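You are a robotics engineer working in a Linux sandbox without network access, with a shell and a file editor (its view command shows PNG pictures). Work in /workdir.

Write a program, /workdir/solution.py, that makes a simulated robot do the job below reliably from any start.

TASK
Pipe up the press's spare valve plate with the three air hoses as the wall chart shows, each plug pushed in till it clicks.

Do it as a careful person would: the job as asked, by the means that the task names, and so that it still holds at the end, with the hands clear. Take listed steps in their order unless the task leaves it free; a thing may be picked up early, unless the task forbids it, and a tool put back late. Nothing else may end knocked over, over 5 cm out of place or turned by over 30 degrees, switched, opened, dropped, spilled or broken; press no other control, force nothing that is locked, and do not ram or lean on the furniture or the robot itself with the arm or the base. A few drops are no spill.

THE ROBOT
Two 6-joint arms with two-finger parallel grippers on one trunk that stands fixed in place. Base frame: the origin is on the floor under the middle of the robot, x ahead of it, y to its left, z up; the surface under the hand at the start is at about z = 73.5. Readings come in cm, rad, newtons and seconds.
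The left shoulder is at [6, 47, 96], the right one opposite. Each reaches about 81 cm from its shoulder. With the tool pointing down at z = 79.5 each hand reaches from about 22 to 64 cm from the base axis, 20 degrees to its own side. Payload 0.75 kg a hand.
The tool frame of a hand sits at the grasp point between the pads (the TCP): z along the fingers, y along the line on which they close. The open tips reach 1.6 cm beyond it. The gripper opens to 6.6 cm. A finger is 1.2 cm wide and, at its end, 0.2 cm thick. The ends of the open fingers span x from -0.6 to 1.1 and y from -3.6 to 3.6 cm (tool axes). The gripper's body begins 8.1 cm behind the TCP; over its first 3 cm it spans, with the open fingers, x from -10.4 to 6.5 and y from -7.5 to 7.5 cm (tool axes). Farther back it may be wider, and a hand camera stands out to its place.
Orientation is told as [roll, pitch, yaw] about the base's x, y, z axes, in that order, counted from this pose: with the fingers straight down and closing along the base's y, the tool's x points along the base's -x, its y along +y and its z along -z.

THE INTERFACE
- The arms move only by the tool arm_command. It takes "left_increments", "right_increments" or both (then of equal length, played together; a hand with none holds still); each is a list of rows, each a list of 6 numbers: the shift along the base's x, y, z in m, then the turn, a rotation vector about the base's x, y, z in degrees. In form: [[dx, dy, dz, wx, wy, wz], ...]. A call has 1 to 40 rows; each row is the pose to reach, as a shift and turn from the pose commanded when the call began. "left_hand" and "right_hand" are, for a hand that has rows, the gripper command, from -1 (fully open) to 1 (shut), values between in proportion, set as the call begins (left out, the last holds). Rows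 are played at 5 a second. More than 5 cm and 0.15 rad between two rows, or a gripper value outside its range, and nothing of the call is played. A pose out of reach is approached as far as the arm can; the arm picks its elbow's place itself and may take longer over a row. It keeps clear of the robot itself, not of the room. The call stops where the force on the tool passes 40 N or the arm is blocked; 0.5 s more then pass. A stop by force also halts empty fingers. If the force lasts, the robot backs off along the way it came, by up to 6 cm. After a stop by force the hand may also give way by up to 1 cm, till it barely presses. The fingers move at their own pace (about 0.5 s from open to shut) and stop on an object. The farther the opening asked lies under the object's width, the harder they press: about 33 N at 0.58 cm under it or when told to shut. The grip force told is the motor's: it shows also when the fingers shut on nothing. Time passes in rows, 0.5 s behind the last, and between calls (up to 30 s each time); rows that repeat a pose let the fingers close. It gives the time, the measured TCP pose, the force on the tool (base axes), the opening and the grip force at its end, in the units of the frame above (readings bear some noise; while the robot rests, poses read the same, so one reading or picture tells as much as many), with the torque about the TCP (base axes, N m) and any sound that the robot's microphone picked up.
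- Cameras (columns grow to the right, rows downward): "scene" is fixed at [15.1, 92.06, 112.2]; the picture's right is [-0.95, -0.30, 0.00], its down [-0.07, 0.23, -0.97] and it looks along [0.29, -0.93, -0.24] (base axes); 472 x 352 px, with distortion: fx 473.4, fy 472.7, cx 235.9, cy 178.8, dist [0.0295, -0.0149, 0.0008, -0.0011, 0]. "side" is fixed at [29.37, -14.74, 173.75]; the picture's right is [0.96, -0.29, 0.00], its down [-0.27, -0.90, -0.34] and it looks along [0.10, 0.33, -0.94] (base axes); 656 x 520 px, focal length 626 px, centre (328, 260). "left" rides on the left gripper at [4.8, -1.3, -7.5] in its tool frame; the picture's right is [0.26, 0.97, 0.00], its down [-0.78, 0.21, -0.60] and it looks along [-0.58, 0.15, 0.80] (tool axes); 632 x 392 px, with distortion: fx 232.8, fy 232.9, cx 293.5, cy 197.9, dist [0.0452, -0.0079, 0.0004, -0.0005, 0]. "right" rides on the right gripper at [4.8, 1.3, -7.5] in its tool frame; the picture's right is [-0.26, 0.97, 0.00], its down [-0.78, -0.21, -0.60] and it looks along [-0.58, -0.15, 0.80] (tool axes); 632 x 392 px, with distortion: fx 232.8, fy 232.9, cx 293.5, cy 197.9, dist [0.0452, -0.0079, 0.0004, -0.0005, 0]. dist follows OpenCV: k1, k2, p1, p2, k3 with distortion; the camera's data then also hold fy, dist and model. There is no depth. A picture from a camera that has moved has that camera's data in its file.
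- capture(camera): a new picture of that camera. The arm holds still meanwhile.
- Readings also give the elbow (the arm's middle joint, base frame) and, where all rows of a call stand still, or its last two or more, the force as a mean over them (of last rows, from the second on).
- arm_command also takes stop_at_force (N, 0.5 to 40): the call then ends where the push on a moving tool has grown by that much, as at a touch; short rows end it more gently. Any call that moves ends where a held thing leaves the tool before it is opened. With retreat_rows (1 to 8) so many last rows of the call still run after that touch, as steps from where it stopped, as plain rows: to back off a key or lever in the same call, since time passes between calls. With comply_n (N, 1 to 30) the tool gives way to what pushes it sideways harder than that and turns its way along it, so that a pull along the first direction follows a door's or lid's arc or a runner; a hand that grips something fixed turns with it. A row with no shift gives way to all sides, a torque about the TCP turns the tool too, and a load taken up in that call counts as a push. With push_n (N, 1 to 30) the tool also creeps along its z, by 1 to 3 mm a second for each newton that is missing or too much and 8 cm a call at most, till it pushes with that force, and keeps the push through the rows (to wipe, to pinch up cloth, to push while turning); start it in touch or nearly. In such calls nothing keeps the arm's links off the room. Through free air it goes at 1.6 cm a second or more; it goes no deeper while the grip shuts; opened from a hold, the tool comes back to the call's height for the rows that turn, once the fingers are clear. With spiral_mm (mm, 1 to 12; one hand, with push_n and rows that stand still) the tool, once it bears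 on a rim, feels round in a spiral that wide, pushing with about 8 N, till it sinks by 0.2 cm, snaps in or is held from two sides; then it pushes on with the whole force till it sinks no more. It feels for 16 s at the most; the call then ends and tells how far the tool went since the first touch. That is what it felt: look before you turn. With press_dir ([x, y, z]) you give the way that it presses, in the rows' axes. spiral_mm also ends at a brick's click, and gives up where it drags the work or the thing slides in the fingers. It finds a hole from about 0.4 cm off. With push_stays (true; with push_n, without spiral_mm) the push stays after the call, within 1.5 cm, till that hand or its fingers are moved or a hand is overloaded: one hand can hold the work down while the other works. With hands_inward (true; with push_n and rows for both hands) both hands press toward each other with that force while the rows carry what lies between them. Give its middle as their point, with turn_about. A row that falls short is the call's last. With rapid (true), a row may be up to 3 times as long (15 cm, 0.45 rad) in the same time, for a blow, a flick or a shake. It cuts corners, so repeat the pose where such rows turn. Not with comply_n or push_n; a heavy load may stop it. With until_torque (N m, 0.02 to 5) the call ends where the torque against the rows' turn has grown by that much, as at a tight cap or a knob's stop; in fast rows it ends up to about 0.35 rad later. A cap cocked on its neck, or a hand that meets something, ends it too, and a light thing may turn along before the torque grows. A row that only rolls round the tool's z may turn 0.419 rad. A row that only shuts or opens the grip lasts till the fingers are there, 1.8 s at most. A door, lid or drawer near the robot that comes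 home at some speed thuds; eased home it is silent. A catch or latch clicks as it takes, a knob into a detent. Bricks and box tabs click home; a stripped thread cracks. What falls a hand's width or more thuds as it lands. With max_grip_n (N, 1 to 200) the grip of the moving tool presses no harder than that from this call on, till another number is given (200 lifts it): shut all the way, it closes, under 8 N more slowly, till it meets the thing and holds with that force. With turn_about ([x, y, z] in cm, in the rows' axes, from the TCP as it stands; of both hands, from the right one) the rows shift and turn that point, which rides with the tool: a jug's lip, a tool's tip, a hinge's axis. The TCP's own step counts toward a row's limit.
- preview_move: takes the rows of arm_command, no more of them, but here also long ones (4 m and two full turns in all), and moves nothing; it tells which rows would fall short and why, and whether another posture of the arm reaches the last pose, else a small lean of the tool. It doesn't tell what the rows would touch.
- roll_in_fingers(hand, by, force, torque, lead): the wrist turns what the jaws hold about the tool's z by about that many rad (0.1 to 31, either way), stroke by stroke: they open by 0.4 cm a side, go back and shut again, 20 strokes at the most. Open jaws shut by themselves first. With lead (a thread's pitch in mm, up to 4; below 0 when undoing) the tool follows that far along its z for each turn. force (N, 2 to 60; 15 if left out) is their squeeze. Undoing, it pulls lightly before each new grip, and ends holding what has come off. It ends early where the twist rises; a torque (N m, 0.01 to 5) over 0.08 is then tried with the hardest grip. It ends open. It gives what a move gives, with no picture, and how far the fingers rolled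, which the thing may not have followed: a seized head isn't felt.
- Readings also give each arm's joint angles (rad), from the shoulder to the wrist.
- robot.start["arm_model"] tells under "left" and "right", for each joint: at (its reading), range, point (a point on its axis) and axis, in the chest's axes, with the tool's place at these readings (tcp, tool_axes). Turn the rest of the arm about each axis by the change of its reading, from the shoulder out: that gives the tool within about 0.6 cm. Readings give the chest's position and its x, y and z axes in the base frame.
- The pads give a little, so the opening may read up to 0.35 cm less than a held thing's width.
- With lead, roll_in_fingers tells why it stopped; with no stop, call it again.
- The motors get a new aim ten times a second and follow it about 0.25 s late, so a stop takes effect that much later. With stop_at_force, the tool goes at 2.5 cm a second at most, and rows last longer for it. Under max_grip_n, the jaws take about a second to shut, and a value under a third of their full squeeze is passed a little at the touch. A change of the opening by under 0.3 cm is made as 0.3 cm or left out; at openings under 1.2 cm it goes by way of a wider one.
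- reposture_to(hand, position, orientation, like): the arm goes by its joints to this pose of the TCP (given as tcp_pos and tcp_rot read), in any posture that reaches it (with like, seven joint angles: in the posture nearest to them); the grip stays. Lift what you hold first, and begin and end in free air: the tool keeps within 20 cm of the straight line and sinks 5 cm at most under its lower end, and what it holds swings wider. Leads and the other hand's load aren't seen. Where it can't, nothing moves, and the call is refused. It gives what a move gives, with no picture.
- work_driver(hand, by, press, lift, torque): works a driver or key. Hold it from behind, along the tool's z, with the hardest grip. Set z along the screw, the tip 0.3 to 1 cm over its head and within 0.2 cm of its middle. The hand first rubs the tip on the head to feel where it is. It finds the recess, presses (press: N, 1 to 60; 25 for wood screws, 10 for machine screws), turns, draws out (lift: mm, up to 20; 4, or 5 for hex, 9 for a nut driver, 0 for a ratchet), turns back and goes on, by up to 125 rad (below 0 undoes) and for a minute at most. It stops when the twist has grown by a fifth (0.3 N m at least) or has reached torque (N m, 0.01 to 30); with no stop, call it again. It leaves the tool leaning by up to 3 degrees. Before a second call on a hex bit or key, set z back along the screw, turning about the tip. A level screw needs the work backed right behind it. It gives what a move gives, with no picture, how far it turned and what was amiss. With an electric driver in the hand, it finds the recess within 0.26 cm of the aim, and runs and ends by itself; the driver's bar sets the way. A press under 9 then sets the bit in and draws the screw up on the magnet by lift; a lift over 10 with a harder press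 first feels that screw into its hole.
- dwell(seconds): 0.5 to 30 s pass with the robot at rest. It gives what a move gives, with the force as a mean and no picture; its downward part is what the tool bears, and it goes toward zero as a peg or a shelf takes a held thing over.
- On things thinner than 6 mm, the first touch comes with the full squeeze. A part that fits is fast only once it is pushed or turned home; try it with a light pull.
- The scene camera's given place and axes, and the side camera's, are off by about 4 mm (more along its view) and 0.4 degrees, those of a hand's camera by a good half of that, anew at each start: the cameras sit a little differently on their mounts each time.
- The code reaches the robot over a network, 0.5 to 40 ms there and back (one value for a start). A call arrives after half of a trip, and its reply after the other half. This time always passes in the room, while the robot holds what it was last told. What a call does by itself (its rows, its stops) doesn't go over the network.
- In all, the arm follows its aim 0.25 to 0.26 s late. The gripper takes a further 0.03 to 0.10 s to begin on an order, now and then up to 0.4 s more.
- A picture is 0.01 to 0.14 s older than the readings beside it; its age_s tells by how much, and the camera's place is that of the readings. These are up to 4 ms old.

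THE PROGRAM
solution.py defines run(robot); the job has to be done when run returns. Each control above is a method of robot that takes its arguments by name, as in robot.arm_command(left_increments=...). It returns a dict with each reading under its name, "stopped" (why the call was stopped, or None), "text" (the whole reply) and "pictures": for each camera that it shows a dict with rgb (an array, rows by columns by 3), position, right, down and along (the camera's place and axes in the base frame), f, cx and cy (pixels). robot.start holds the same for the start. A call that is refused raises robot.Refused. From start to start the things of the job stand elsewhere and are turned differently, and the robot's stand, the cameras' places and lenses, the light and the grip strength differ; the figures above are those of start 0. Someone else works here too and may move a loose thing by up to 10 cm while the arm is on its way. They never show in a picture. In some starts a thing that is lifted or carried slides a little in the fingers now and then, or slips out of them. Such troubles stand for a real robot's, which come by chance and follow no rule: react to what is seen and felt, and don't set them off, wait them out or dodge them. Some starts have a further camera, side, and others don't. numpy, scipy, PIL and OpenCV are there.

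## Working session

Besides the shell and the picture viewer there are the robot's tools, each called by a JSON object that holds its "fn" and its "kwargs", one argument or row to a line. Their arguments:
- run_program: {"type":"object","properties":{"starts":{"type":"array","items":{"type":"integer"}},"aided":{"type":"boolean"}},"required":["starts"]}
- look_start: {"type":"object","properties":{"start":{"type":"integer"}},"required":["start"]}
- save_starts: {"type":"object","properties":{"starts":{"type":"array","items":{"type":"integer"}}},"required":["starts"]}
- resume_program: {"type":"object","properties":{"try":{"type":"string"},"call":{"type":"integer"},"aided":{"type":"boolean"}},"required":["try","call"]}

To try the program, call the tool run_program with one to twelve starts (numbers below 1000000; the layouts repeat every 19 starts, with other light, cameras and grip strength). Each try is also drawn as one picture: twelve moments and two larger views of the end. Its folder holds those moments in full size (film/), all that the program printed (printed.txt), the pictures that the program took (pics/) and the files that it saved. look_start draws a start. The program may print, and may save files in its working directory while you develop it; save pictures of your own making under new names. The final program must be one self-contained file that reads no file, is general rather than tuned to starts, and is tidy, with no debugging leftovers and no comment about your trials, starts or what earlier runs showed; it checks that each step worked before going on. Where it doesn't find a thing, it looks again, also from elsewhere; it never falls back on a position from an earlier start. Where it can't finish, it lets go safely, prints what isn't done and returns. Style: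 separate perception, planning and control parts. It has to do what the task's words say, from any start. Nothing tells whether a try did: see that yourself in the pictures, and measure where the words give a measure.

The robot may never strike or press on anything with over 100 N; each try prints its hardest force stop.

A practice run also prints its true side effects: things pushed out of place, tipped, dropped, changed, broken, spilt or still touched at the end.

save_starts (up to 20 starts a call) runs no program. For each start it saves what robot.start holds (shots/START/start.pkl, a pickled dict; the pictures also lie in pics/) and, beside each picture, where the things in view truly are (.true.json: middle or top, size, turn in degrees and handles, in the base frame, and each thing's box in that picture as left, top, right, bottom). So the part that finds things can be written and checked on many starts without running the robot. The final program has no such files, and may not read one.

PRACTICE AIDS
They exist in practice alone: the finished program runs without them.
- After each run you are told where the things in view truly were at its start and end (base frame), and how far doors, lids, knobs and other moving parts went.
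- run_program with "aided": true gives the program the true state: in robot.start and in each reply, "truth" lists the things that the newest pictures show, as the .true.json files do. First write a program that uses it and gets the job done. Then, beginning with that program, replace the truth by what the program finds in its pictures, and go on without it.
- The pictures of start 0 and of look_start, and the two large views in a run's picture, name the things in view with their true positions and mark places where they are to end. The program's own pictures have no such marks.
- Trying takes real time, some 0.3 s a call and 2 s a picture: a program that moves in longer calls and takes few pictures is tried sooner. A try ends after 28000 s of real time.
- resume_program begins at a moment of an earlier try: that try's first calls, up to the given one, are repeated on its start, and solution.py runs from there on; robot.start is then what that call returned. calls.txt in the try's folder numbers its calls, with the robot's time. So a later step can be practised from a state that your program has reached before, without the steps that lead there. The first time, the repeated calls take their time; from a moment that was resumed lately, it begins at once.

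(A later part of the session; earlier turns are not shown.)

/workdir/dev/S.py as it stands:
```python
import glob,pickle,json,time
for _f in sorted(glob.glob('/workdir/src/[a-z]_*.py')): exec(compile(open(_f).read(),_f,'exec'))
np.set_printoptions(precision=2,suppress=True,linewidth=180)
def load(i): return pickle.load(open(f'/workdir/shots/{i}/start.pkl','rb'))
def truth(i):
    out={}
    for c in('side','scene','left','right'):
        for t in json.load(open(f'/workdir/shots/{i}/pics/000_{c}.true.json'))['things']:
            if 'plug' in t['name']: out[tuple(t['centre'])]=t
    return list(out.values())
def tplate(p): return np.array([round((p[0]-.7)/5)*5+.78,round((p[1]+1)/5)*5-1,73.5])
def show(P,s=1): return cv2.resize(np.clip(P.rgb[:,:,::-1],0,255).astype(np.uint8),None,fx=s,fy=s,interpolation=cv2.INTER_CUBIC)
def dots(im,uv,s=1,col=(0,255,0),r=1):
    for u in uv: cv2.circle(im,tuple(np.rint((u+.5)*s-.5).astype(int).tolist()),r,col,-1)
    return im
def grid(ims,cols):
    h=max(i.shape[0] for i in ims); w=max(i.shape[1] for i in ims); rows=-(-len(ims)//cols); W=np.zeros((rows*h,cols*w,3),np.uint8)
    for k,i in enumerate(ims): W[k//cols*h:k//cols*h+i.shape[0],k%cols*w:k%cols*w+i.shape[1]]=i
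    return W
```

```bash
cd /workdir && awk '/PICK yellow/{f=1} f' runs/026_start627280/notes.txt | grep -v -E "sight|grip" | cut -c1-190 | head -120; cd dev; python3 x3.py 021 022 023 026 | tail -14
```

```text
[180] PICK yellow [ -6.02 -21.32   0.75] 0 right tilt 20 skew 0 cost 0.1 -> ROD None
[191]    no plate fit
[191]    hold [-0.5   0.03  1.2 ] 18.4 plug [ -6.37 -21.47   2.88   1.45  -0.81] F [ 0.7 -0.2 -5.8] w 1.35 true [ -6.38 -21.5    2.7    1.    -1.  ] None
[191]   picked plug [ -6.37 -21.47   2.88   1.45  -0.81] F [ 0.7 -0.2 -5.8] w 1.35 true [ -6.38 -21.5    2.7    1.    -1.  ]
[194]    hold [-0.54  0.    1.23] 18.1 plug [ -6.88 -17.81   7.74  -0.32   0.98] F [-5.7 -8.3  1.5] w 1.35 true [ -6.98 -17.8    7.7    0.     1.  ] 103
[194] INSERT ROD (0.0, 0)
[196]    hold [-0.55 -0.    1.27] 18.1 plug [ -5.25 -18.01   5.13  -0.64   0.2 ] F [-6.3 -6.1  1.5] w 1.35 true [ -5.28 -18.     5.12  -1.     0.  ] 91
[198]    hold [-0.53  0.01  1.23] 18.2 plug [ -4.4  -18.     4.45  -0.16   0.13] F [-6.1 -5.4  2.4] w 1.35 true [ -4.38 -18.     4.43   0.     0.  ] 93
[200]    hold [-0.52  0.    1.21] 18.3 plug [ -3.72 -17.91   4.34   0.24  -0.32] F [-6.8 -6.8  1.3] w 1.35 true [ -3.68 -17.9    4.3    0.    -1.  ] 98
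[202]    hold [-0.57  0.14  0.78] 10.0 plug [ -3.26 -17.94   4.8    2.92   8.26] F [-7.4 -7.3  0.9] w 1.35 true [ -3.18 -18.1    4.4    0.     0.  ] 93
[204]    hold [-0.56  0.15  0.74] 9.6 plug [ -3.16 -17.96   4.49   0.3    0.58] F [-8.4 -6.9  1.6] w 1.35 true [ -3.08 -18.1    4.    -3.    -8.  ] 78
[207]     press plug [ -2.54 -17.83   4.28   0.17  -0.97] F [-15.2  -6.8   1.9] w 1.35 true [ -2.58 -18.     3.8   -3.   -10.  ] 
[208]     press plug [ -2.53 -17.83   4.27   0.17  -0.97] F [-14.   -3.9   1.7] w 1.35 true [ -2.58 -18.     3.8   -3.   -10.  ] 
[209]     press plug [ -2.52 -17.84   4.26   0.24  -0.97] F [-17.7  -3.4   2.4] w 1.35 true [ -2.58 -18.     3.8   -3.   -10.  ] 
[210]    hold [-0.54  0.15  0.72] 9.6 plug [ -2.59 -17.83   4.28   0.12  -0.87] F [-17.7  -3.4   2.4] w 1.35 true [ -2.58 -18.     3.8   -3.   -10.  ] 74
[210]    enter False plug [ -2.59 -17.83   4.28   0.12  -0.87] F [-17.7  -3.4   2.4] w 1.35 true [ -2.58 -18.     3.8   -3.   -10.  ]
[214]    hold [-0.56  0.15  0.75] 9.8 plug [ -6.08 -17.86   5.64   0.04  -0.06] F [ 7.9  8.1 -4.1] w 1.35 true [ -5.98 -18.     5.12  -4.    -9.  ] 71
[214] PRINT the yellow plug sits badly in the fingers
[214] PUT
[229] survey 4 OUT/P b(-10.0 25.3 0.7|22 -4|0.52) b(-7.6 8.5 0.7|-8 -3|0.51) y(-9.9 -18.4 0.7|-7 -3|0.77) y(-7.1 -8.3 0.7|-7 -2|0.66)
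[230] PICK yellow [ -9.89 -18.41   0.74] -7 right tilt 20 skew 0 cost 0.0 -> ROD None
[241]    hold [-0.65  0.02  1.22] 18.3 plug [-10.32 -18.7    2.9   -6.97  -0.96] F [ 0.8  1.2 -6.1] w 1.35 true [-10.28 -18.8    2.8   -7.    -1.  ] 29
[241]   picked plug [-10.32 -18.7    2.9   -6.97  -0.96] F [ 0.8  1.2 -6.1] w 1.35 true [-10.28 -18.8    2.8   -7.    -1.  ]
[244]    hold [-0.69  0.01  1.27] 18.1 plug [ -7.02 -17.76   7.82   0.17   0.53] F [-5.9 -5.5  1.7] w 1.35 true [ -7.08 -17.8    7.8    0.     0.  ] 103
[244] INSERT ROD (0.0, 0)
[246]    hold [-0.68  0.01  1.25] 18.1 plug [ -5.17 -17.87   5.31   0.13   0.09] F [-6.9 -6.5  2.2] w 1.35 true [ -5.18 -17.9    5.3    0.     0.  ] 91
[248]    hold [-0.65  0.01  1.22] 18.3 plug [ -4.44 -18.05   4.29  -0.28  -0.25] F [-6.9 -5.5  2.5] w 1.35 true [ -4.38 -18.1    4.22   0.     0.  ] 88
[250]    hold [-0.65  0.01  1.22] 18.3 plug [ -3.65 -18.01   4.33  -0.31  -0.03] F [-7.6 -6.2  2.4] w 1.35 true [ -3.58 -18.     4.3    0.     0.  ] 91
[252]    hold [-0.65  0.02  1.21] 18.3 plug [ -3.2  -18.01   4.44  -0.05   0.02] F [-6.4 -6.4  1.5] w 1.35 true [ -3.18 -18.     4.4    0.     0.  ] 94
[255]     press plug [ -2.57 -17.96   4.28   0.37  -0.54] F [-17.2  -8.9   6.3] w 1.35 true [ -2.58 -18.     4.28   0.     2.  ] 
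[256]     press plug [ -2.51 -17.93   4.29   0.52  -0.43] F [-17.6  -6.3   5.9] w 1.35 true [ -2.48 -18.     4.3    0.     2.  ] 
[257]     press plug [ -2.15 -18.02   4.35   1.     0.05] F [-12.9  -4.1  -1.1] w 1.35 true [ -2.18 -18.     4.38   1.     3.  ] 
[258]    hold [-0.61  0.03  1.05] 14.9 plug [ -2.26 -18.     4.46   0.95   3.61] F [-12.9  -4.1  -1.1] w 1.35 true [ -2.18 -18.     4.38   1.     3.  ] 85
[258]    enter True plug [ -2.26 -18.     4.46   0.95   3.61] F [-12.9  -4.1  -1.1] w 1.35 true [ -2.18 -18.     4.38   1.     3.  ]
[259]     press plug [ -1.98 -17.98   4.6    0.29   1.77] F [-13.9  -6.1  -1.2] w 1.35 true [ -1.88 -18.     4.42   0.     1.  ] 
[260]     press plug [ -1.92 -17.98   4.64   0.34   0.51] F [-12.7  -1.5   0.6] w 1.35 true [ -1.88 -18.     4.5    0.     0.  ] 
[261]    hold [-0.67  0.16  0.61] 6.0 plug [ -2.02 -17.85   5.05   3.13   9.4 ] F [-12.7  -1.5   0.6] w 1.35 true [ -1.88 -18.     4.5    0.     0.  ] 79
[262]     press plug [ -1.87 -17.79   5.23   1.18   3.21] F [-15.6  -6.4   2.1] w 1.35 true [ -1.78 -18.     4.68  -1.    -5.  ] 
[263]     press plug [ -1.83 -17.74   5.12   0.03   0.89] F [-18.   -7.2   6.1] w 1.35 true [ -1.78 -17.9    4.6   -2.    -3.  ] 
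[264]    hold [-0.61  0.04  0.91] 9.1 plug [ -1.89 -17.87   4.77  -2.54  -2.1 ] F [-18.   -7.2   6.1] w 1.35 true [ -1.78 -17.9    4.6   -2.    -3.  ] 76
[265]     press plug [ -1.7  -17.92   4.5   -1.21  -1.1 ] F [-7.8  3.7  7.5] w 1.35 true [ -1.68 -17.9    4.4   -2.     2.  ] 
[266]     press plug [ -1.7  -17.92   4.39  -0.48  -0.73] F [-6.2  4.   8.1] w 1.35 true [ -1.68 -18.     4.38  -1.     4.  ] 
[267]    hold [-0.63  0.02  0.87] 3.7 plug [ -1.72 -17.93   4.41  -0.72   4.84] F [-6.2  4.   8.1] w 1.35 true [ -1.68 -18.     4.38  -1.     4.  ] 68
[268]     press plug [ -1.73 -18.02   4.53   1.13   2.38] F [-16.2  -4.3   0. ] w 1.35 true [ -1.68 -18.     4.4    1.     2.  ] 
[269]     press plug [ -1.73 -17.99   4.59   0.44   0.86] F [-17.7  -3.6  -0.7] w 1.35 true [ -1.68 -18.     4.5    0.     0.  ] 
[270]    hold [-0.65  0.02  0.9 ] 3.5 plug [ -1.7  -18.01   4.54   0.69   1.05] F [-17.7  -3.6  -0.7] w 1.35 true [ -1.68 -18.     4.5    0.     0.  ] 66
[271]     press plug [ -1.69 -17.95   4.58   0.28   0.01] F [-19.1  -4.6   3.5] w 1.35 true [ -1.68 -18.     4.53   0.    -1.  ] 
[272]     press plug [ -1.69 -17.96   4.59   0.28  -0.05] F [-20.9  -5.2   3. ] w 1.35 true [ -1.68 -18.     4.53   0.    -1.  ] 
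[273]    hold [-0.66  0.02  0.91] 3.5 plug [ -1.69 -17.99   4.56   0.21  -0.01] F [-20.9  -5.2   3. ] w 1.35 true [ -1.68 -18.     4.53   0.    -1.  ] 63
[274]     press plug [ -1.67 -17.99   4.59   0.07  -0.1 ] F [-21.5  -4.7   4.1] w 1.35 true [ -1.68 -18.     4.53   0.    -1.  ] 
[275]     press plug [ -1.62 -17.98   4.59  -0.11  -0.21] F [-22.8  -4.5   3.1] w 1.35 true [ -1.68 -18.     4.53   0.    -1.  ] 
[276]    hold [-0.66  0.02  0.9 ] 3.2 plug [ -1.62 -17.98   4.57   0.02   0.05] F [-22.8  -4.5   3.1] w 1.35 true [ -1.68 -18.     4.53   0.    -1.  ] 60
[277]     press plug [ -1.6  -17.98   4.59   0.05   0.11] F [-23.2  -3.8   4.3] w 1.35 true [ -1.58 -18.     4.53   0.    -1.  ] 
[278]     press plug [ -1.57 -17.97   4.57  -0.4    0.12] F [-17.4   0.    5. ] w 1.35 true [ -1.58 -18.     4.53  -1.    -1.  ] 
[279]    hold [-0.64  0.02  0.91] 3.8 plug [ -1.58 -17.97   4.55  -0.52  -0.39] F [-17.4   0.    5. ] w 1.35 true [ -1.58 -18.     4.53  -1.    -1.  ] 64
[280]    >> None snap
[280]     press plug [ -1.25 -18.01   4.56   0.23   0.2 ] F [-19.3  -1.4   1.9] w 1.35 true [ -1.18 -18.     4.5    0.     0.  ] True
[281]     press plug [ -1.19 -18.01   4.57  -0.15   0.15] F [-28.5  -4.6   0.5] w 1.35 true [ -1.18 -18.     4.5    0.     0.  ] True
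[283] PRINT the yellow plug does not show between the fingers
[283] PUT
[294] survey 4 OUT/P/ROD b(-10.0 25.3 0.7|21 -5|0.54) b(-7.6 8.5 0.7|-8 -3|0.51) y(-6.2 -5.2 0.7|17 -2|0.65)
[295] PICK yellow [-6.24 -5.22  0.75] 18 left tilt 30 skew -12 cost 3.1 -> B None
[306]    no plate fit
[306]    hold [-0.67  0.03  1.62] 29.0 plug [-6.28 -5.15  2.24  6.35  2.04] F [  5.4 -11.9  -5.6] w 1.27 true [-6.18 -5.2   2.22  6.    1.  ] None
[306]   picked plug [-6.28 -5.15  2.24  6.35  2.04] F [  5.4 -11.9  -5.6] w 1.27 true [-6.18 -5.2   2.22  6.    1.  ]
[309]    hold [-0.56  0.    1.48] 30.4 plug [-7.14  1.8   8.11  0.02 -1.36] F [  6.1 -10.1  -3.6] w 1.27 true [-6.98  1.8   8.    0.   -1.  ] 164
[309] INSERT B (np.float64(0.0016169785918164674), 0)
[311]    hold [-0.57  0.01  1.5 ] 30.5 plug [-5.13  1.8   5.92 -0.17 -0.02] F [-1.3  2.5  2.7] w 1.27 true [-4.98  1.8   5.8  -1.    0.  ] 135
[313]    hold [-0.61  0.01  1.56] 30.1 plug [-4.48  2.12  4.22 -0.05  0.11] F [-4.6  6.5  2.5] w 1.27 true [-4.38  2.1   4.18  0.    0.  ] 126
[315]    hold [-0.58  0.01  1.52] 30.3 plug [-3.77  2.05  4.47 -0.02  0.03] F [-6.3  8.4  1.5] w 1.27 true [-3.58  2.1   4.4   0.    0.  ] 125
[317]    hold [-0.56  0.    1.48] 30.6 plug [-3.15  2.01  4.46 -0.09 -0.25] F [-5.8  8.2  2.5] w 1.27 true [-2.98  2.    4.4   0.    0.  ] 123
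[320]     press plug [-2.38  1.91  4.56  0.22 -0.43] F [-11.4   8.4   5.3] w 1.27 true [-2.18  2.    4.47  0.    1.  ] 
[321]    hold [-0.55  0.01  1.44] 29.6 plug [-2.4   1.95  4.56  0.95  0.6 ] F [-11.4   8.4   5.3] w 1.27 true [-2.18  2.    4.47  0.    1.  ] 123
[321]    enter True plug [-2.4   1.95  4.56  0.95  0.6 ] F [-11.4   8.4   5.3] w 1.27 true [-2.18  2.    4.47  0.    1.  ]
[322]     press plug [-2.1   1.98  4.6   0.14  0.75] F [-5.5  0.4  3.2] w 1.27 true [-1.88  2.    4.47 -1.    1.  ] 
[323]     press plug [-2.04  1.98  4.59 -0.16  0.52] F [-9.7  5.   5.1] w 1.27 true [-1.78  2.    4.47 -1.    1.  ] 
[324]    hold [-0.54  0.01  1.41] 29.9 plug [-2.05  2.01  4.58 -0.15  0.18] F [-9.7  5.   5.1] w 1.27 true [-1.78  2.    4.47 -1.    1.  ] 118
[325]     press plug [-2.    1.98  4.6  -0.15 -0.11] F [-14.4   8.3   5.4] w 1.27 true [-1.78  2.    4.5  -1.    1.  ] 
[326]     press plug [-1.97  1.98  4.62 -0.16 -0.23] F [-15.5   9.9   4.6] w 1.27 true [-1.78  2.    4.5  -1.    1.  ] 
[327]    hold [-0.62  0.02  1.54] 28.1 plug [-1.85  2.02  4.52 -0.59  1.5 ] F [-15.5   9.9   4.6] w 1.27 true [-1.78  2.    4.5  -1.    1.  ] 118
[328]     press plug [-1.79  1.96  4.58 -0.04  0.57] F [-14.1   6.2   5.3] w 1.27 true [-1.68  2.    4.5   0.    0.  ] 
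[329]     press plug [-1.78  1.96  4.57 -0.04  0.57] F [-12.8   5.1   5.6] w 1.27 true [-1.68  2.    4.5   0.    0.  ] 
[330]    hold [-0.62  0.02  1.53] 28.3 plug [-1.82  1.99  4.56  0.25  0.36] F [-12.8   5.1   5.6] w 1.27 true [-1.68  2.    4.5   0.    0.  ] 119
[331]     press plug [-1.78  1.96  4.61  0.    0.04] F [-18.3   9.9   5.7] w 1.27 true [-1.68  2.    4.5   0.   -1.  ] 
[332]     press plug [-1.78  1.98  4.6  -0.11  0.05] F [-17.3   6.7   5.4] w 1.27 true [-1.68  2.    4.5   0.   -1.  ] 
[333]    hold [-0.63  0.02  1.54] 27.8 plug [-1.77  2.    4.58 -0.24  0.34] F [-17.3   6.7   5.4] w 1.27 true [-1.68  2.    4.5   0.   -1.  ] 120
[334]     press plug [-1.7   1.95  4.52 -0.13  0.44] F [-16.4   3.    6.9] w 1.27 true [-1.58  2.    4.5   0.    0.  ] 
[335]     press plug [-1.69  1.98  4.47 -0.37  0.03] F [-18.1   4.7   6.4] w 1.27 true [-1.58  2.    4.5  -1.    1.  ] 
[336]    hold [-0.65  0.02  1.5 ] 26.3 plug [-1.68  2.01  4.51 -0.4   1.48] F [-18.1   4.7   6.4] w 1.27 true [-1.58  2.    4.5  -1.    1.  ] 117
[337]     press plug [-1.66  1.98  4.55 -0.23  0.43] F [-20.4   7.9   4.1] w 1.27 true [-1.58  2.    4.5   0.    0.  ] 
[338]     press plug [-1.66  1.98  4.55  0.01  0.31] F [-21.    8.5   2.8] w 1.27 true [-1.58  2.    4.5   0.    0.  ] 
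[339]    hold [-0.65  0.01  1.5 ] 26.2 plug [-1.66  1.99  4.56 -0.24  0.36] F [-21.    8.5   2.8] w 1.27 true [-1.58  2.    4.5   0.    0.  ] 121
[340]     press plug [-1.66  1.96  4.58 -0.12  0.15] F [-24.6  10.4   4.1] w 1.27 true [-1.58  2.    4.5   0.   -1.  ] 
[341]    >> None snap
[341]     press plug [-1.28  1.98  4.59 -0.18  0.16] F [-17.    3.7   2.5] w 1.27 true [-1.18  2.    4.5   0.   -1.  ] True
[342]    hold [-0.68  0.01  1.54] 26.0 plug [-1.22  1.99  4.55 -0.26  0.27] F [-17.    3.7   2.5] w 1.27 true [-1.18  2.    4.5   0.   -1.  ] 119
[343]     press plug [-1.19  1.97  4.55 -0.38  0.4 ] F [-17.8   3.4   1.2] w 1.27 true [-1.18  2.    4.5   0.   -1.  ] True
[344]     press plug [-1.18  1.97  4.56 -0.18  0.29] F [-19.5   3.6   3.3] w 1.27 true [-1.18  2.    4.5   0.   -1.  ] True
[345]    hold [-0.67  0.02  1.53] 26.1 plug [-1.2   2.    4.55 -0.1   0.02] F [-19.5   3.6   3.3] w 1.27 true [-1.18  2.    4.5   0.   -1.  ] 119
[346]     press plug [-1.21  1.95  4.57  0.03 -0.15] F [-24.9   8.5   3.3] w 1.27 true [-1.18  2.    4.53  0.   -1.  ] True
[347]     press plug [-1.21  1.95  4.56  0.03 -0.15] F [-24.5   6.9   3.1] w 1.27 true [-1.18  2.    4.53  0.   -1.  ] True
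[348]    hold [-0.67  0.01  1.54] 26.1 plug [-1.2   1.98  4.55 -0.11 -0.2 ] F [-24.5   6.9   3.1] w 1.27 true [-1.18  2.    4.53  0.   -1.  ] 117
[348]    home True
[363] survey 6 B/OUT/P/ROD b(-7.5 8.8 0.7|0 -6|0.58) b(-10.0 25.2 0.7|21 -4|0.49)
[364] PICK blue [-7.49  8.77  0.73] 1 left tilt 30 skew 0 cost 3.2 -> CAP None
[375]    hold [-0.25  0.01  1.42] 31.0 plug [-7.65  8.4   2.77 -5.72 -1.36] F [ 3.8 -6.  -6.6] w 1.35 true [-7.68  8.4   2.8  -6.    0.  ] 64
[375]   picked plug [-7.65  8.4   2.77 -5.72 -1.36] F [ 3.8 -6.  -6.6] w 1.35 true [-7.68  8.4   2.8  -6.    0.  ]
[378]    hold [-0.21  0.    1.36] 31.7 plug [-6.92 -7.64  7.3   0.61  0.31] F [-3.9  9.5  1.8] w 1.35 true [-6.88 -7.7   7.32  0.    2.  ] 122
[378] INSERT CAP (np.float64(2.776951028518356), -20)
[380]    hold [-0.18 -0.    1.31] 31.8 plug [-5.38 -8.03  5.21  0.24 -0.38] F [-5.2  8.5  2.5] w 1.35 true [-5.28 -8.1   5.22 -1.    2.  ] 109
[382]    hold [-0.2  -0.    1.33] 31.1 plug [-4.31 -7.93  4.42  0.32  0.4 ] F [-5.5  9.8  2.4] w 1.35 true [-4.28 -8.    4.43  0.    1.  ] 109
[384]    hold [-0.24  0.    1.4 ] 30.2 plug [-3.6  -7.89  4.41  0.17  0.98] F [-6.6  9.2  2.7] w 1.35 true [-3.58 -7.9   4.43 -1.    1.  ] 106
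[386]    hold [-0.26  0.01  1.42] 29.8 plug [-3.11 -8.12  4.4  -0.3   0.31] F [-7.6 11.   2.4] w 1.35 true [-3.18 -8.1   4.43 -1.    0.  ] 105
[388]    hold [-0.22  0.    1.37] 30.5 plug [-2.94 -8.04  4.52 -0.09 -0.75] F [-7.1 10.9  2.5] w 1.35 true [-2.88 -8.1   4.5   0.    0.  ] 108
[391]     press plug [-2.61 -8.11  4.04 -0.19 -0.72] F [-11.8   7.    4.1] w 1.35 true [-2.58 -8.1   4.    0.    0.  ] 
[392]     press plug [-2.61 -8.11  4.03 -0.04 -0.62] F [-14.6   8.8   3.8] w 1.35 true [-2.58 -8.1   4.    0.    0.  ] 
[393]     press plug [-2.59 -8.11  4.01 -0.12 -0.4 ] F [-15.5   3.2   4.2] w 1.35 true [-2.58 -8.1   4.    0.    0.  ] 
[394]    hold [-0.25  0.01  1.41] 29.8 plug [-2.58 -8.11  3.99  0.15  0.19] F [-15.5   3.2   4.2] w 1.35 true [-2.58 -8.1   4.    0.    0.  ] 102
[394]    enter False plug [-2.58 -8.11  3.99  0.15  0.19] F [-15.5   3.2   4.2] w 1.35 true [-2.58 -8.1   4.    0.    0.  ]
[398]    hold [-0.26  0.01  1.48] 29.6 plug [-5.88 -8.13  5.79  0.09  0.28] F [  6.9 -11.1  -3.6] w 1.27 true [-5.98 -8.2   5.88  0.    0.  ] 122
84 540 CAP l False [-0.5  -0.1  -0.03] [-0.07 -0.16  0.2 ] [ 0.04 -0.37  0.04] | cmd [ 0.46  0.17 -0.52] got [ 0.36  0.25 -0.95] | cmd [ 0.42  0.57 -1.12] got [ 0.07  0.66 -1.08] lag [ 0.11  0.89 -0.34]
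90 415 B l False [-0.4   0.   -0.02] [-0.01 -0.02 -0.08] [ 0.1  -0.16 -0.24] | cmd [ 0.39  1.58 -1.39] got [ 0.36  0.5  -0.92] | cmd [ 0.44  0.54 -1.09] got [ 0.1   0.52 -0.8 ] lag [ 0.15 -0.39  0.25]
93 177 P l False [-0.7   0.    0.12] [-0.23 -0.18  0.18] [ 0.01 -0.25  0.05] | cmd [ 0.37  0.62 -1.34] got [ 0.16  0.67 -1.44] | cmd [ 0.3   0.63 -1.23] got [ 0.12  0.64 -1.03] lag [ 0.07  0.91 -0.38]
00 43 OUT l False [-0.5   0.1   0.08] [-0.04 -0.1  -0.1 ] [ 0.02 -0.18 -0.27] | cmd [ 0.33  0.34 -0.58] got [-0.02  0.62 -0.66] | cmd [ 0.15  0.66 -1.27] got [ 0.    0.66 -1.04] lag [-0.16  0.82 -0.23]
00 135 P l False [-0.6   0.    0.05] [-0.01 -0.19 -0.01] [ 0.09 -0.29 -0.21] | cmd [ 0.29  0.88 -1.98] got [ 0.25  1.04 -2.06] | cmd [ 0.3   0.64 -1.24] got [-0.01  0.63 -0.86] lag [ 0.13  0.81 -0.25]
80 210 ROD r False [-0.5  -0.1  -0.45] [ 0.03 -0.13 -0.48] [ 0.09  0.01 -0.69] | cmd [-0.6   0.94 -1.89] got [-0.54  1.03 -2.12] | cmd [-0.35  0.63 -1.21] got [-0.03  0.75 -1.08] lag [-0.09  0.8  -0.21]
80 394 CAP l False [-0.3  -0.1   0.05] [ 0.03  0.09 -0.29] [ 0.06 -0.12 -0.44] | cmd [ 0.14  0.47 -0.22] got [ 0.23  0.45 -0.11] | cmd [ 0.44  0.61 -1.23] got [ 0.    0.61 -1.07] lag [ 0.05  0.63 -0.19]
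OUT l 33 ok 0.94 [-0.57  0.02  0.07]±[0.12 0.06 0.06] [-0.06  0.    0.06]±[0.09 0.07 0.09] [ 0.22 -0.01  0.02]±[0.09 0.07 0.11]
P l 33 ok 0.94 [-0.6  -0.02  0.06]±[0.13 0.06 0.04] [-0.11 -0.02  0.06]±[0.09 0.07 0.07] [ 0.21 -0.04  0.01]±[0.09 0.08 0.07]
A l 31 ok 1.00 [-0.55 -0.01  0.05]±[0.12 0.06 0.06] [-0.04 -0.02  0.05]±[0.08 0.07 0.06] [ 0.23 -0.04  0.01]±[0.08 0.06 0.07]
B l 41 ok 0.80 [-0.53  0.02 -0.06]±[0.12 0.07 0.15] [-0.    0.03 -0.02]±[0.09 0.1  0.13] [ 0.16 -0.05 -0.07]±[0.12 0.08 0.19]
CAP l 37 ok 0.84 [-0.56 -0.03  0.04]±[0.12 0.07 0.07] [-0.05 -0.02  0.04]±[0.11 0.08 0.11] [ 0.17 -0.09 -0.03]±[0.11 0.11 0.12]
ROD l 13 ok 0.77 [-0.46 -0.02 -0.02]±[0.14 0.04 0.05] [ 0.04 -0.04 -0.03]±[0.07 0.08 0.05] [ 0.13 -0.22 -0.11]±[0.09 0.15 0.12]
ROD r 33 ok 0.64 [-0.46  0.01 -0.06]±[0.14 0.06 0.1 ] [-0.07  0.02 -0.07]±[0.09 0.1  0.14] [ 0.11  0.11 -0.15]±[0.1  0.12 0.22]
```

```bash
cd /workdir && cat src/d_plug.py
```

```text
# ======================================================================================
# Perception: fingers, plugs and hoses
# ======================================================================================
# A plug's frame sits in its middle, x towards its tip. Measures are (place along x, radius).

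REAR, SHOULDER, RIM = (-2.48, 0.47), (-1.85, 0.725), (0.35, 0.725)
RADIUS, NUT_END, TIP_END = 0.75, 1.1, 2.55
HOME_DEPTH = TIP_END - NUT_END
HOSE_RADIUS, HOSE_LENGTH = 0.32, 31.0

# Corners of a finger in the tool frame, y counted from its pad.
TIP_FRONT, TIP_BACK = np.array([-0.16, 0.0, 1.54]), np.array([0.83, 0.04, 1.65])
ROOT_FRONT, ROOT_BACK = np.array([-1.8, 0.46, -3.0]), np.array([1.33, 1.32, -1.0])


def on_finger(points, side, width):
    return (np.asarray(points, float) + width / 2 * Y) * [1, side, 1]


def fit_mount(picture, mount, width):
    """Corrects a hand camera's place on the tool by the outlines of the fingers."""
    lines = [(TIP_FRONT, ROOT_FRONT, 14, -Y - 0.3 * X), (TIP_FRONT, TIP_BACK, 5, Z - Y),
             (TIP_BACK, ROOT_BACK, 12, X + Z)]
    edges = Edges.join([Edges.line(*on_finger([a, b], side, width), count, out * [1, side, 1], LIGHT, -1, 0.5)
                        for a, b, count, out in lines for side in (-1, 1)])
    prior = spread([0.2, 0.2, 0.25], 0.25)
    fits = [fit_edges(picture, lambda x: mount.moved(x[:3], x[3:]).inv(), lambda eye: edges, prior, (12, 8, 4, 2),
                      np.r_[guess, 0, 0, 0]) for guess in itertools.product((-0.3, 0.3), (-0.3, 0.3), (-0.5, 0, 0.5))]
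    return max(fits, key=lambda fit: fit.agreeing - 0.3 * np.sum(fit.change ** 2 / np.diag(prior)))


def finger_mask(picture, mount, width):
    root = TIP_FRONT + 1.9 * (ROOT_FRONT - TIP_FRONT)
    outlines = [[TIP_BACK, TIP_FRONT, root, [1, 6, -6.5], TIP_BACK + 2.4 * (ROOT_BACK - TIP_BACK)],
                [[1.85, 0.6, -3.5], [1.85, 8, -3.5], [1, 8, -7], root]]
    mask = np.zeros((picture.height, picture.width), np.uint8)
    for outline, side in itertools.product(outlines, (-1, 1)):
        corners = on_finger(outline, side, width)
        border = np.linspace(corners, np.roll(corners, -1, 0), 8, axis=1).reshape(-1, 3)
        cv2.fillPoly(mask, [np.rint(picture.project(mount.inv()(border))).astype(np.int32)], 1)
    return grown(mask, 7)


def plug_pose(centre, axis):
    axis = unit(axis)
    left = unit(np.cross(Z, axis))
    return Pose(np.c_[axis, left, np.cross(axis, left)], centre)


def port_pose(port, roll, depth):
    """A plug in line with a port, with its tip that deep in it."""
    return Pose(turn(np.radians(roll) * X), port_point(port) + (depth - TIP_END) * X)


def plug_edges(colour, eye, crease):
    """The outline of a plug's coloured sleeve as seen from the eye, in the plug's frame.

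    With `crease`, also the line where its lit rear cone meets its shaded side.
    """
    radial, channel = ring(48), CHANNEL[colour]
    taper = unit([SHOULDER[1] - REAR[1], SHOULDER[0] - REAR[0]])
    surfaces = [-X + 0 * radial, taper[1] * radial - taper[0] * X, radial]
    parts = []
    for k, (place, radius) in enumerate((REAR, SHOULDER, RIM)):
        points = place * X + radius * radial
        facing = [np.sum(unit(eye - points) * normal, 1) for normal in surfaces]
        if k < 2:
            keep = (facing[k] * facing[k + 1] < 0) & ((np.abs(radial @ unit(np.cross(X, eye))) * radius > 0.5)
                                                      | (eye[0] > place))
            outward = surfaces[k] + surfaces[k + 1]
        else:
            keep, outward = facing[2] > 0.05, radial + X
        parts.append(Edges.at(points, np.cross(X, radial), outward, channel, 1, 0.5)[keep])
        if k == 1 and crease:
            parts.append(Edges.at(points, np.cross(X, radial), X, LIGHT, 1, 0.5)[facing[2] > 0.35])
    towards = unit(eye * [0, 1, 1])
    for (start, end), normal, count in (((REAR, SHOULDER), taper, 3), ((SHOULDER, RIM), (0.0, 1.0), 10)):
        lean = (end[1] + normal[0] / normal[1] * (eye[0] - end[0])) / np.linalg.norm(eye[1:])
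        for side in (-1, 1) if abs(lean) < 0.9 else ():
            out = lean * towards + side * np.sqrt(1 - lean ** 2) * np.cross(X, towards)
            parts.append(Edges.line(start[0] * X + start[1] * out, end[0] * X + end[1] * out, count, out,
                                    channel, 1, 0.5))
    return Edges.join(parts)


# Spots (along, sideways, towards the eye) about a plug: on the sleeve, beside it, before it, on and beside the hose.
ON_SLEEVE = [(s, k, 0.2) for s in (-1.8, -1.2, -0.6, 0.0) for k in (-0.48, 0.0, 0.48)]
BESIDE = [(s, k, 0.0) for s in (-1.7, -0.9, -0.1) for k in (-1.05, 1.05)]
BEFORE = [(s, k, 0.75) for s in (1.6, 2.3) for k in (-0.45, 0.0, 0.45)]
ON_NUT = [(0.75, k, 0.6) for k in (-0.25, 0.0, 0.25)]
ON_HOSE = [(s, k, 0.0) for s in (-2.9, -3.7) for k in (-0.3, 0.0, 0.3)]
BESIDE_HOSE = [(-2.8, k, -0.3) for k in (-0.75, 0.75)]


def plug_likeness(picture, colour, centres, axes):
    """How much the picture looks like a plug at each place and direction, from 0 to 1."""
    sideways = unit(np.cross(axes, picture.camera.p - centres))
    frames = np.stack([axes, sideways, np.cross(sideways, axes)], 1)

    def paint(spots, name=colour):
        pixels = picture.pixels(centres[:, None] + np.array(spots) @ frames)
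        return np.where(picture.shows(pixels, 0), picture.lookup(picture.paint[name], pixels), 0.4)

    nut = paint(ON_NUT, "yellow") * (1 if colour == "yellow" else 1 - paint(ON_NUT))
    hose = paint(ON_HOSE).reshape(-1, 2, 3).max(2)
    parts = [paint(ON_SLEEVE), 1 - paint(BESIDE), 1 - paint(BEFORE), nut, hose, 1 - paint(BESIDE_HOSE)]
    return np.prod([1 - weight * (1 - part.mean(1)) for part, weight in zip(parts, (1, 0.8, 0.7, 0.3, 0.4, 0.3))], 0)


def fit_plug(picture, colour, pose, prior, guess=np.zeros(6), crease=False):
    """Fits a plug's outline. The prior is given in the axes of the plug."""
    def placed(change):
        return pose @ Pose(turn(change[3:]), change[:3])

    reaches = [max(2.0, round(picture.scale(pose.p) * size)) for size in (0.3, 0.2, 0.1, 0.07)]
    fit = fit_edges(picture, lambda x: picture.camera.inv() @ placed(x), lambda eye: plug_edges(colour, eye, crease),
                    prior, reaches, guess)
    return placed(fit.change), fit


@dataclass
class Sighting:
    """A loose plug: how sure the sight is (0 to 1), and how often it was tried in vain or shifted."""
    colour: str
    pose: Pose
    sureness: float
    picture: Picture
    failures: int = 0
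    shifts: int = 0

    @property
    def heading(self):
        return heading_of(self.pose.R[:, 0])

    @property
    def sleeve(self):
        return self.pose(-0.8 * X)


def axis_at(heading, pitch):
    return level(heading) * np.cos(np.radians(pitch)) + Z * np.sin(np.radians(pitch))


def paint_depth(picture, colour):
    """How many pixels deep each pixel lies in paint of that colour."""
    paint = (picture.paint[colour] > 0.5) & ~picture.hidden
    return cv2.distanceTransform(paint.astype(np.uint8), cv2.DIST_L2, 5)


def sleeve_spots(picture, others, colour):
    """Points before the plate where a picture shows paint as thick as a sleeve, and the others don't gainsay it."""
    depth = paint_depth(picture, colour)
    rows, columns = np.nonzero((depth >= 1.9) & (depth >= 0.85 * ndimage.maximum_filter(depth, 5)))
    if not len(rows):
        return np.zeros((0, 3))
    heights = np.arange(RADIUS, 7.5, 0.6 if others else 1.2)
    spots = np.concatenate([picture.on_level(np.c_[columns, rows], height) for height in heights])
    radii = np.tile(depth[rows, columns], len(heights)) / picture.scale(spots)
    spots = spots[(radii > 0.45) & (radii < 1.4) & (np.abs(spots[:, :2] - [-19, 0]) < [18, 45]).all(1)]
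    for other in others:
        pixels = other.pixels(spots)
        thick = other.lookup(paint_depth(other, colour), pixels) > 0.3 * other.scale(spots)
        spots = spots[thick | ~other.shows(pixels) | (spots[:, 2] < RADIUS + 0.1)]
    return spots[np.unique(np.rint(spots / 0.25), axis=0, return_index=True)[1]]


def plug_guesses(spots):
    """Centres and directions of plugs that have their sleeves at the spots and don't reach into the table."""
    directions = np.array([axis_at(*angles) for angles in itertools.product(range(0, 360, 10), range(-60, 21, 20))])
    axes, spots = np.tile(directions, (len(spots), 1)), np.repeat(spots, len(directions), 0)
    keep = (spots[:, 2] + 3.3 * axes[:, 2] > 0.1) & (spots[:, 2] - 1.7 * axes[:, 2] > 0.4)
    return (spots + 0.8 * axes)[keep], axes[keep]


def joint_likeness(pictures, colour, centres, axes):
    """The mean likeness in the pictures; the sharper views, and those that show the place, count for more."""
    total = weights = 0
    for picture in pictures:
        shown = picture.shows(picture.pixels(centres - 0.8 * axes))
        weight = np.where(shown, 1, 0.4) / np.linalg.norm(centres - picture.camera.p, axis=1) ** 3
        total += weight * np.where(shown, plug_likeness(picture, colour, centres, axes), 0.3)
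        weights += weight
    return total / weights


def settle_plug(pictures, colour, guess):
    """Refines a guess in the picture that shows it best. A plug that may well lie flat is taken to do so."""
    picture = max(pictures, key=lambda picture: picture.shows(picture.pixels(guess.p)) * picture.scale(guess.p))
    scale, ray = picture.scale(guess.p), unit(guess.p - picture.camera.p) @ guess.R
    close = scale > 9
    depth = block_diag(np.outer(ray, ray), np.zeros((3, 3))) if close else 0
    pose, fit = fit_plug(picture, colour, guess, spread(0.3, [0.01, 12 if close else 4, 6]) + depth)
    if pose.p[2] < RADIUS or (pose.p[2] - RADIUS < 5 / scale and abs(pose.R[2, 0]) < 1.8 / scale):
        spot = picture.on_level(picture.pixels(pose(-0.8 * X)), RADIUS)[0]
        flat = plug_pose(spot, pose.R[:, 0] * [1, 1, 0]) @ Pose(p=0.8 * X)
        lying = fit_plug(picture, colour, flat, spread([0.5, 0.5, 0.12], [0.01, 4, 8]))
        if lying[1].share > 0.85 * fit.share:
            pose, fit = lying
    return pose, fit.share, picture


def find_plugs(pictures, colour, near=None):
    """The loose plugs of one colour, on the table or above it; the surest comes first. `near`: (point, radius)."""
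    spots = np.concatenate([sleeve_spots(picture, [other for other in pictures if other is not picture], colour)
                            for picture in pictures])
    if near:
        spots = spots[np.linalg.norm(spots - near[0], axis=1) < near[1] + 0.6]
    if not len(spots):
        return []
    centres, axes = plug_guesses(spots[::len(spots) // 900 + 1])
    batches = np.array_split(np.arange(len(centres)), len(centres) // 5000 + 1)
    scores = np.concatenate([joint_likeness(pictures, colour, centres[batch], axes[batch]) for batch in batches])
    ranks = scores * np.where(centres[:, 2] > RADIUS + 0.1, 0.88, 1) * (1 - 0.25 * np.abs(axes[:, 2]))
    found = []
    for _ in range(5):
        best = ranks.argmax()
        if ranks[best] < 0.3:
            break
        pose, share, picture = settle_plug(pictures, colour, plug_pose(centres[best], axes[best]))
        likeness = max(scores[best], joint_likeness(pictures, colour, pose.p[None], pose.R[None, :, 0])[0])
        if pose.p[2] > 0.2:
            found.append(Sighting(colour, pose, likeness * np.sqrt(share), picture))
        ranks[np.linalg.norm(centres - centres[best], axis=1) < 1.2] = 0
        for view in pictures:
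            sleeves = view.pixels(centres - 0.8 * axes)
            ranks[view.shows(sleeves) & view.lookup(plug_cover(view, [pose]), sleeves)] = 0
    return distinct(found, 1.4)


def distinct(sightings, gap):
    """Of sightings whose sleeves are closer than the gap, only the surest; the surest comes first."""
    kept = []
    for plug in sorted(sightings, key=lambda plug: plug.sureness, reverse=True):
        if all(np.linalg.norm(plug.sleeve - other.sleeve) > gap for other in kept):
            kept.append(plug)
    return kept


def find_held(picture, colour, expected):
    """The pose of the plug between the fingers, which may have slid or swung in them; None if none shows."""
    prior = spread([0.6, 0.05, 0.6], [0.01, 10, 1.5])
    changes = np.array([[along, 0, up, 0, swing, 0] for along in np.arange(-1.8, 1.9, 0.2)
                        for up in np.arange(-0.8, 1.3, 0.2) for swing in np.radians(np.arange(-30, 31, 5))])
    axes = np.c_[np.cos(changes[:, 4]), np.zeros(len(changes)), -np.sin(changes[:, 4])] @ expected.R.T
    scores = plug_likeness(picture, colour, expected(changes[:, :3]), axes)
    scores *= np.exp(-0.01 * np.sum(changes ** 2 / np.diag(prior), 1))
    guesses = np.zeros(6), changes[scores.argmax()]
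    fits = [fit_plug(picture, colour, expected, prior, guess, crease=True) for guess in guesses]
    pose, fit = max(fits, key=lambda result: result[1].agreeing)
    return pose if fit.agreeing >= 22 and fit.share >= 0.55 else None


def find_in_port(picture, colour, port):
    """How deep the tip of a plug of that colour is in a port; None if none shows there."""
    depths = np.arange(0.0, HOME_DEPTH + 0.3, 0.1)
    centres = port_pose(port, 0, 0).p + np.outer(depths, X)
    scores = plug_likeness(picture, colour, centres, np.tile(X, (len(depths), 1)))
    if scores.max() < 0.25:
        return None
    fits = [fit_plug(picture, colour, port_pose(port, 0, depth), spread([0.2, 0.05, 0.04], [0.01, 1, 1]), crease=True)
            for depth in HOME_DEPTH - np.array([0.0, 0.3, 0.6, 1.0])]
    pose, _ = max(fits, key=lambda result: result[1].agreeing)
    return pose(TIP_END * X)[0] - PORT_FACE


def hose_likeness(pictures, colour, spots):
    """The mean paint at spots, over the pictures in which nothing else covers them."""
    total, weights = 0.04, 0.1
    for picture in pictures:
        pixels = picture.pixels(spots)
        others = np.max([picture.lookup(paint, pixels) for name, paint in picture.paint.items() if name != colour], 0)
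        weight = picture.shows(pixels) * (others < 0.5) * picture.scale(spots) / 8
        total, weights = total + weight * sample(picture.paint[colour], pixels), weights + weight
    return total / weights


def trace_hose(pictures, plug, length=16):
    """Follows a plug's hose (a beam search). Gives (cm from the plug, pose to take it at) where it shows."""
    paths, headings, scores = plug.pose([[REAR[0] * X]]), np.array([plug.heading]), np.zeros(1)
    for _ in range(length):
        parents, bends, climbs = (grid.ravel() for grid in
                                  np.meshgrid(np.arange(len(scores)), np.arange(-24, 25, 6), (-0.4, 0.0, 0.4)))
        headings = headings[parents] + bends
        spots = paths[parents, -1] - level(headings) + np.outer(climbs, Z)
        spots[:, 2] = np.maximum(spots[:, 2], HOSE_RADIUS)
        scores = scores[parents] + hose_likeness(pictures, plug.colour, spots) \
            - (bends / 60) ** 2 - 0.15 * np.abs(climbs) - 0.04 * spots[:, 2]
        ranked = np.argsort(-scores)
        states = np.rint(np.c_[spots / 0.12, headings / 6][ranked])
        best = ranked[np.sort(np.unique(states, axis=0, return_index=True)[1])[:500]]
        paths, headings, scores = np.hstack([paths[parents], spots[:, None]])[best], headings[best], scores[best]
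    path = paths[0]
    seen = hose_likeness(pictures, plug.colour, path) > 0.42
    return [(k, plug_pose([*path[k, :2], max(RADIUS, path[k, 2] - 1)], (path[k - 1] - path[k + 1]) * [1, 1, 0]))
            for k in range(2, length) if seen[k - 1:k + 2].all()]


def plug_cover(picture, poses):
    """Pixels that plugs at these poses cover."""
    mask = np.zeros((picture.height, picture.width), np.uint8)
    hull = np.concatenate([place * X + radius * ring(10) for place, radius in
                           ((-4.0, 0.6), (SHOULDER[0], 0.85), (NUT_END, 0.85), (TIP_END, 0.35))])
    for pose in poses:
        if np.all(picture.camera.inv()(pose(hull))[:, 2] > 1):
            cv2.fillConvexPoly(mask, cv2.convexHull(np.rint(picture.pixels(pose(hull))).astype(np.int32)), 1)
    return grown(mask, 5)


def crowding(picture, spot, opening, thickness, colours=tuple(CHANNEL)):
    """The share of the fingers' way about a spot (a pose on a plug or hose) that those colours take up."""
    across = np.arange(thickness / 2 + 0.3, opening / 2 + 0.55, 0.15)
    pixels = picture.pixels(spot(list(itertools.product(np.arange(-0.8, 0.81, 0.2), [*across, *-across], [-0.3]))))
    paint = np.max([picture.lookup(picture.paint[colour], pixels) for colour in colours], 0)
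    return float(np.mean(picture.shows(pixels) * ramp(paint, 0.5, 0.9)))
```

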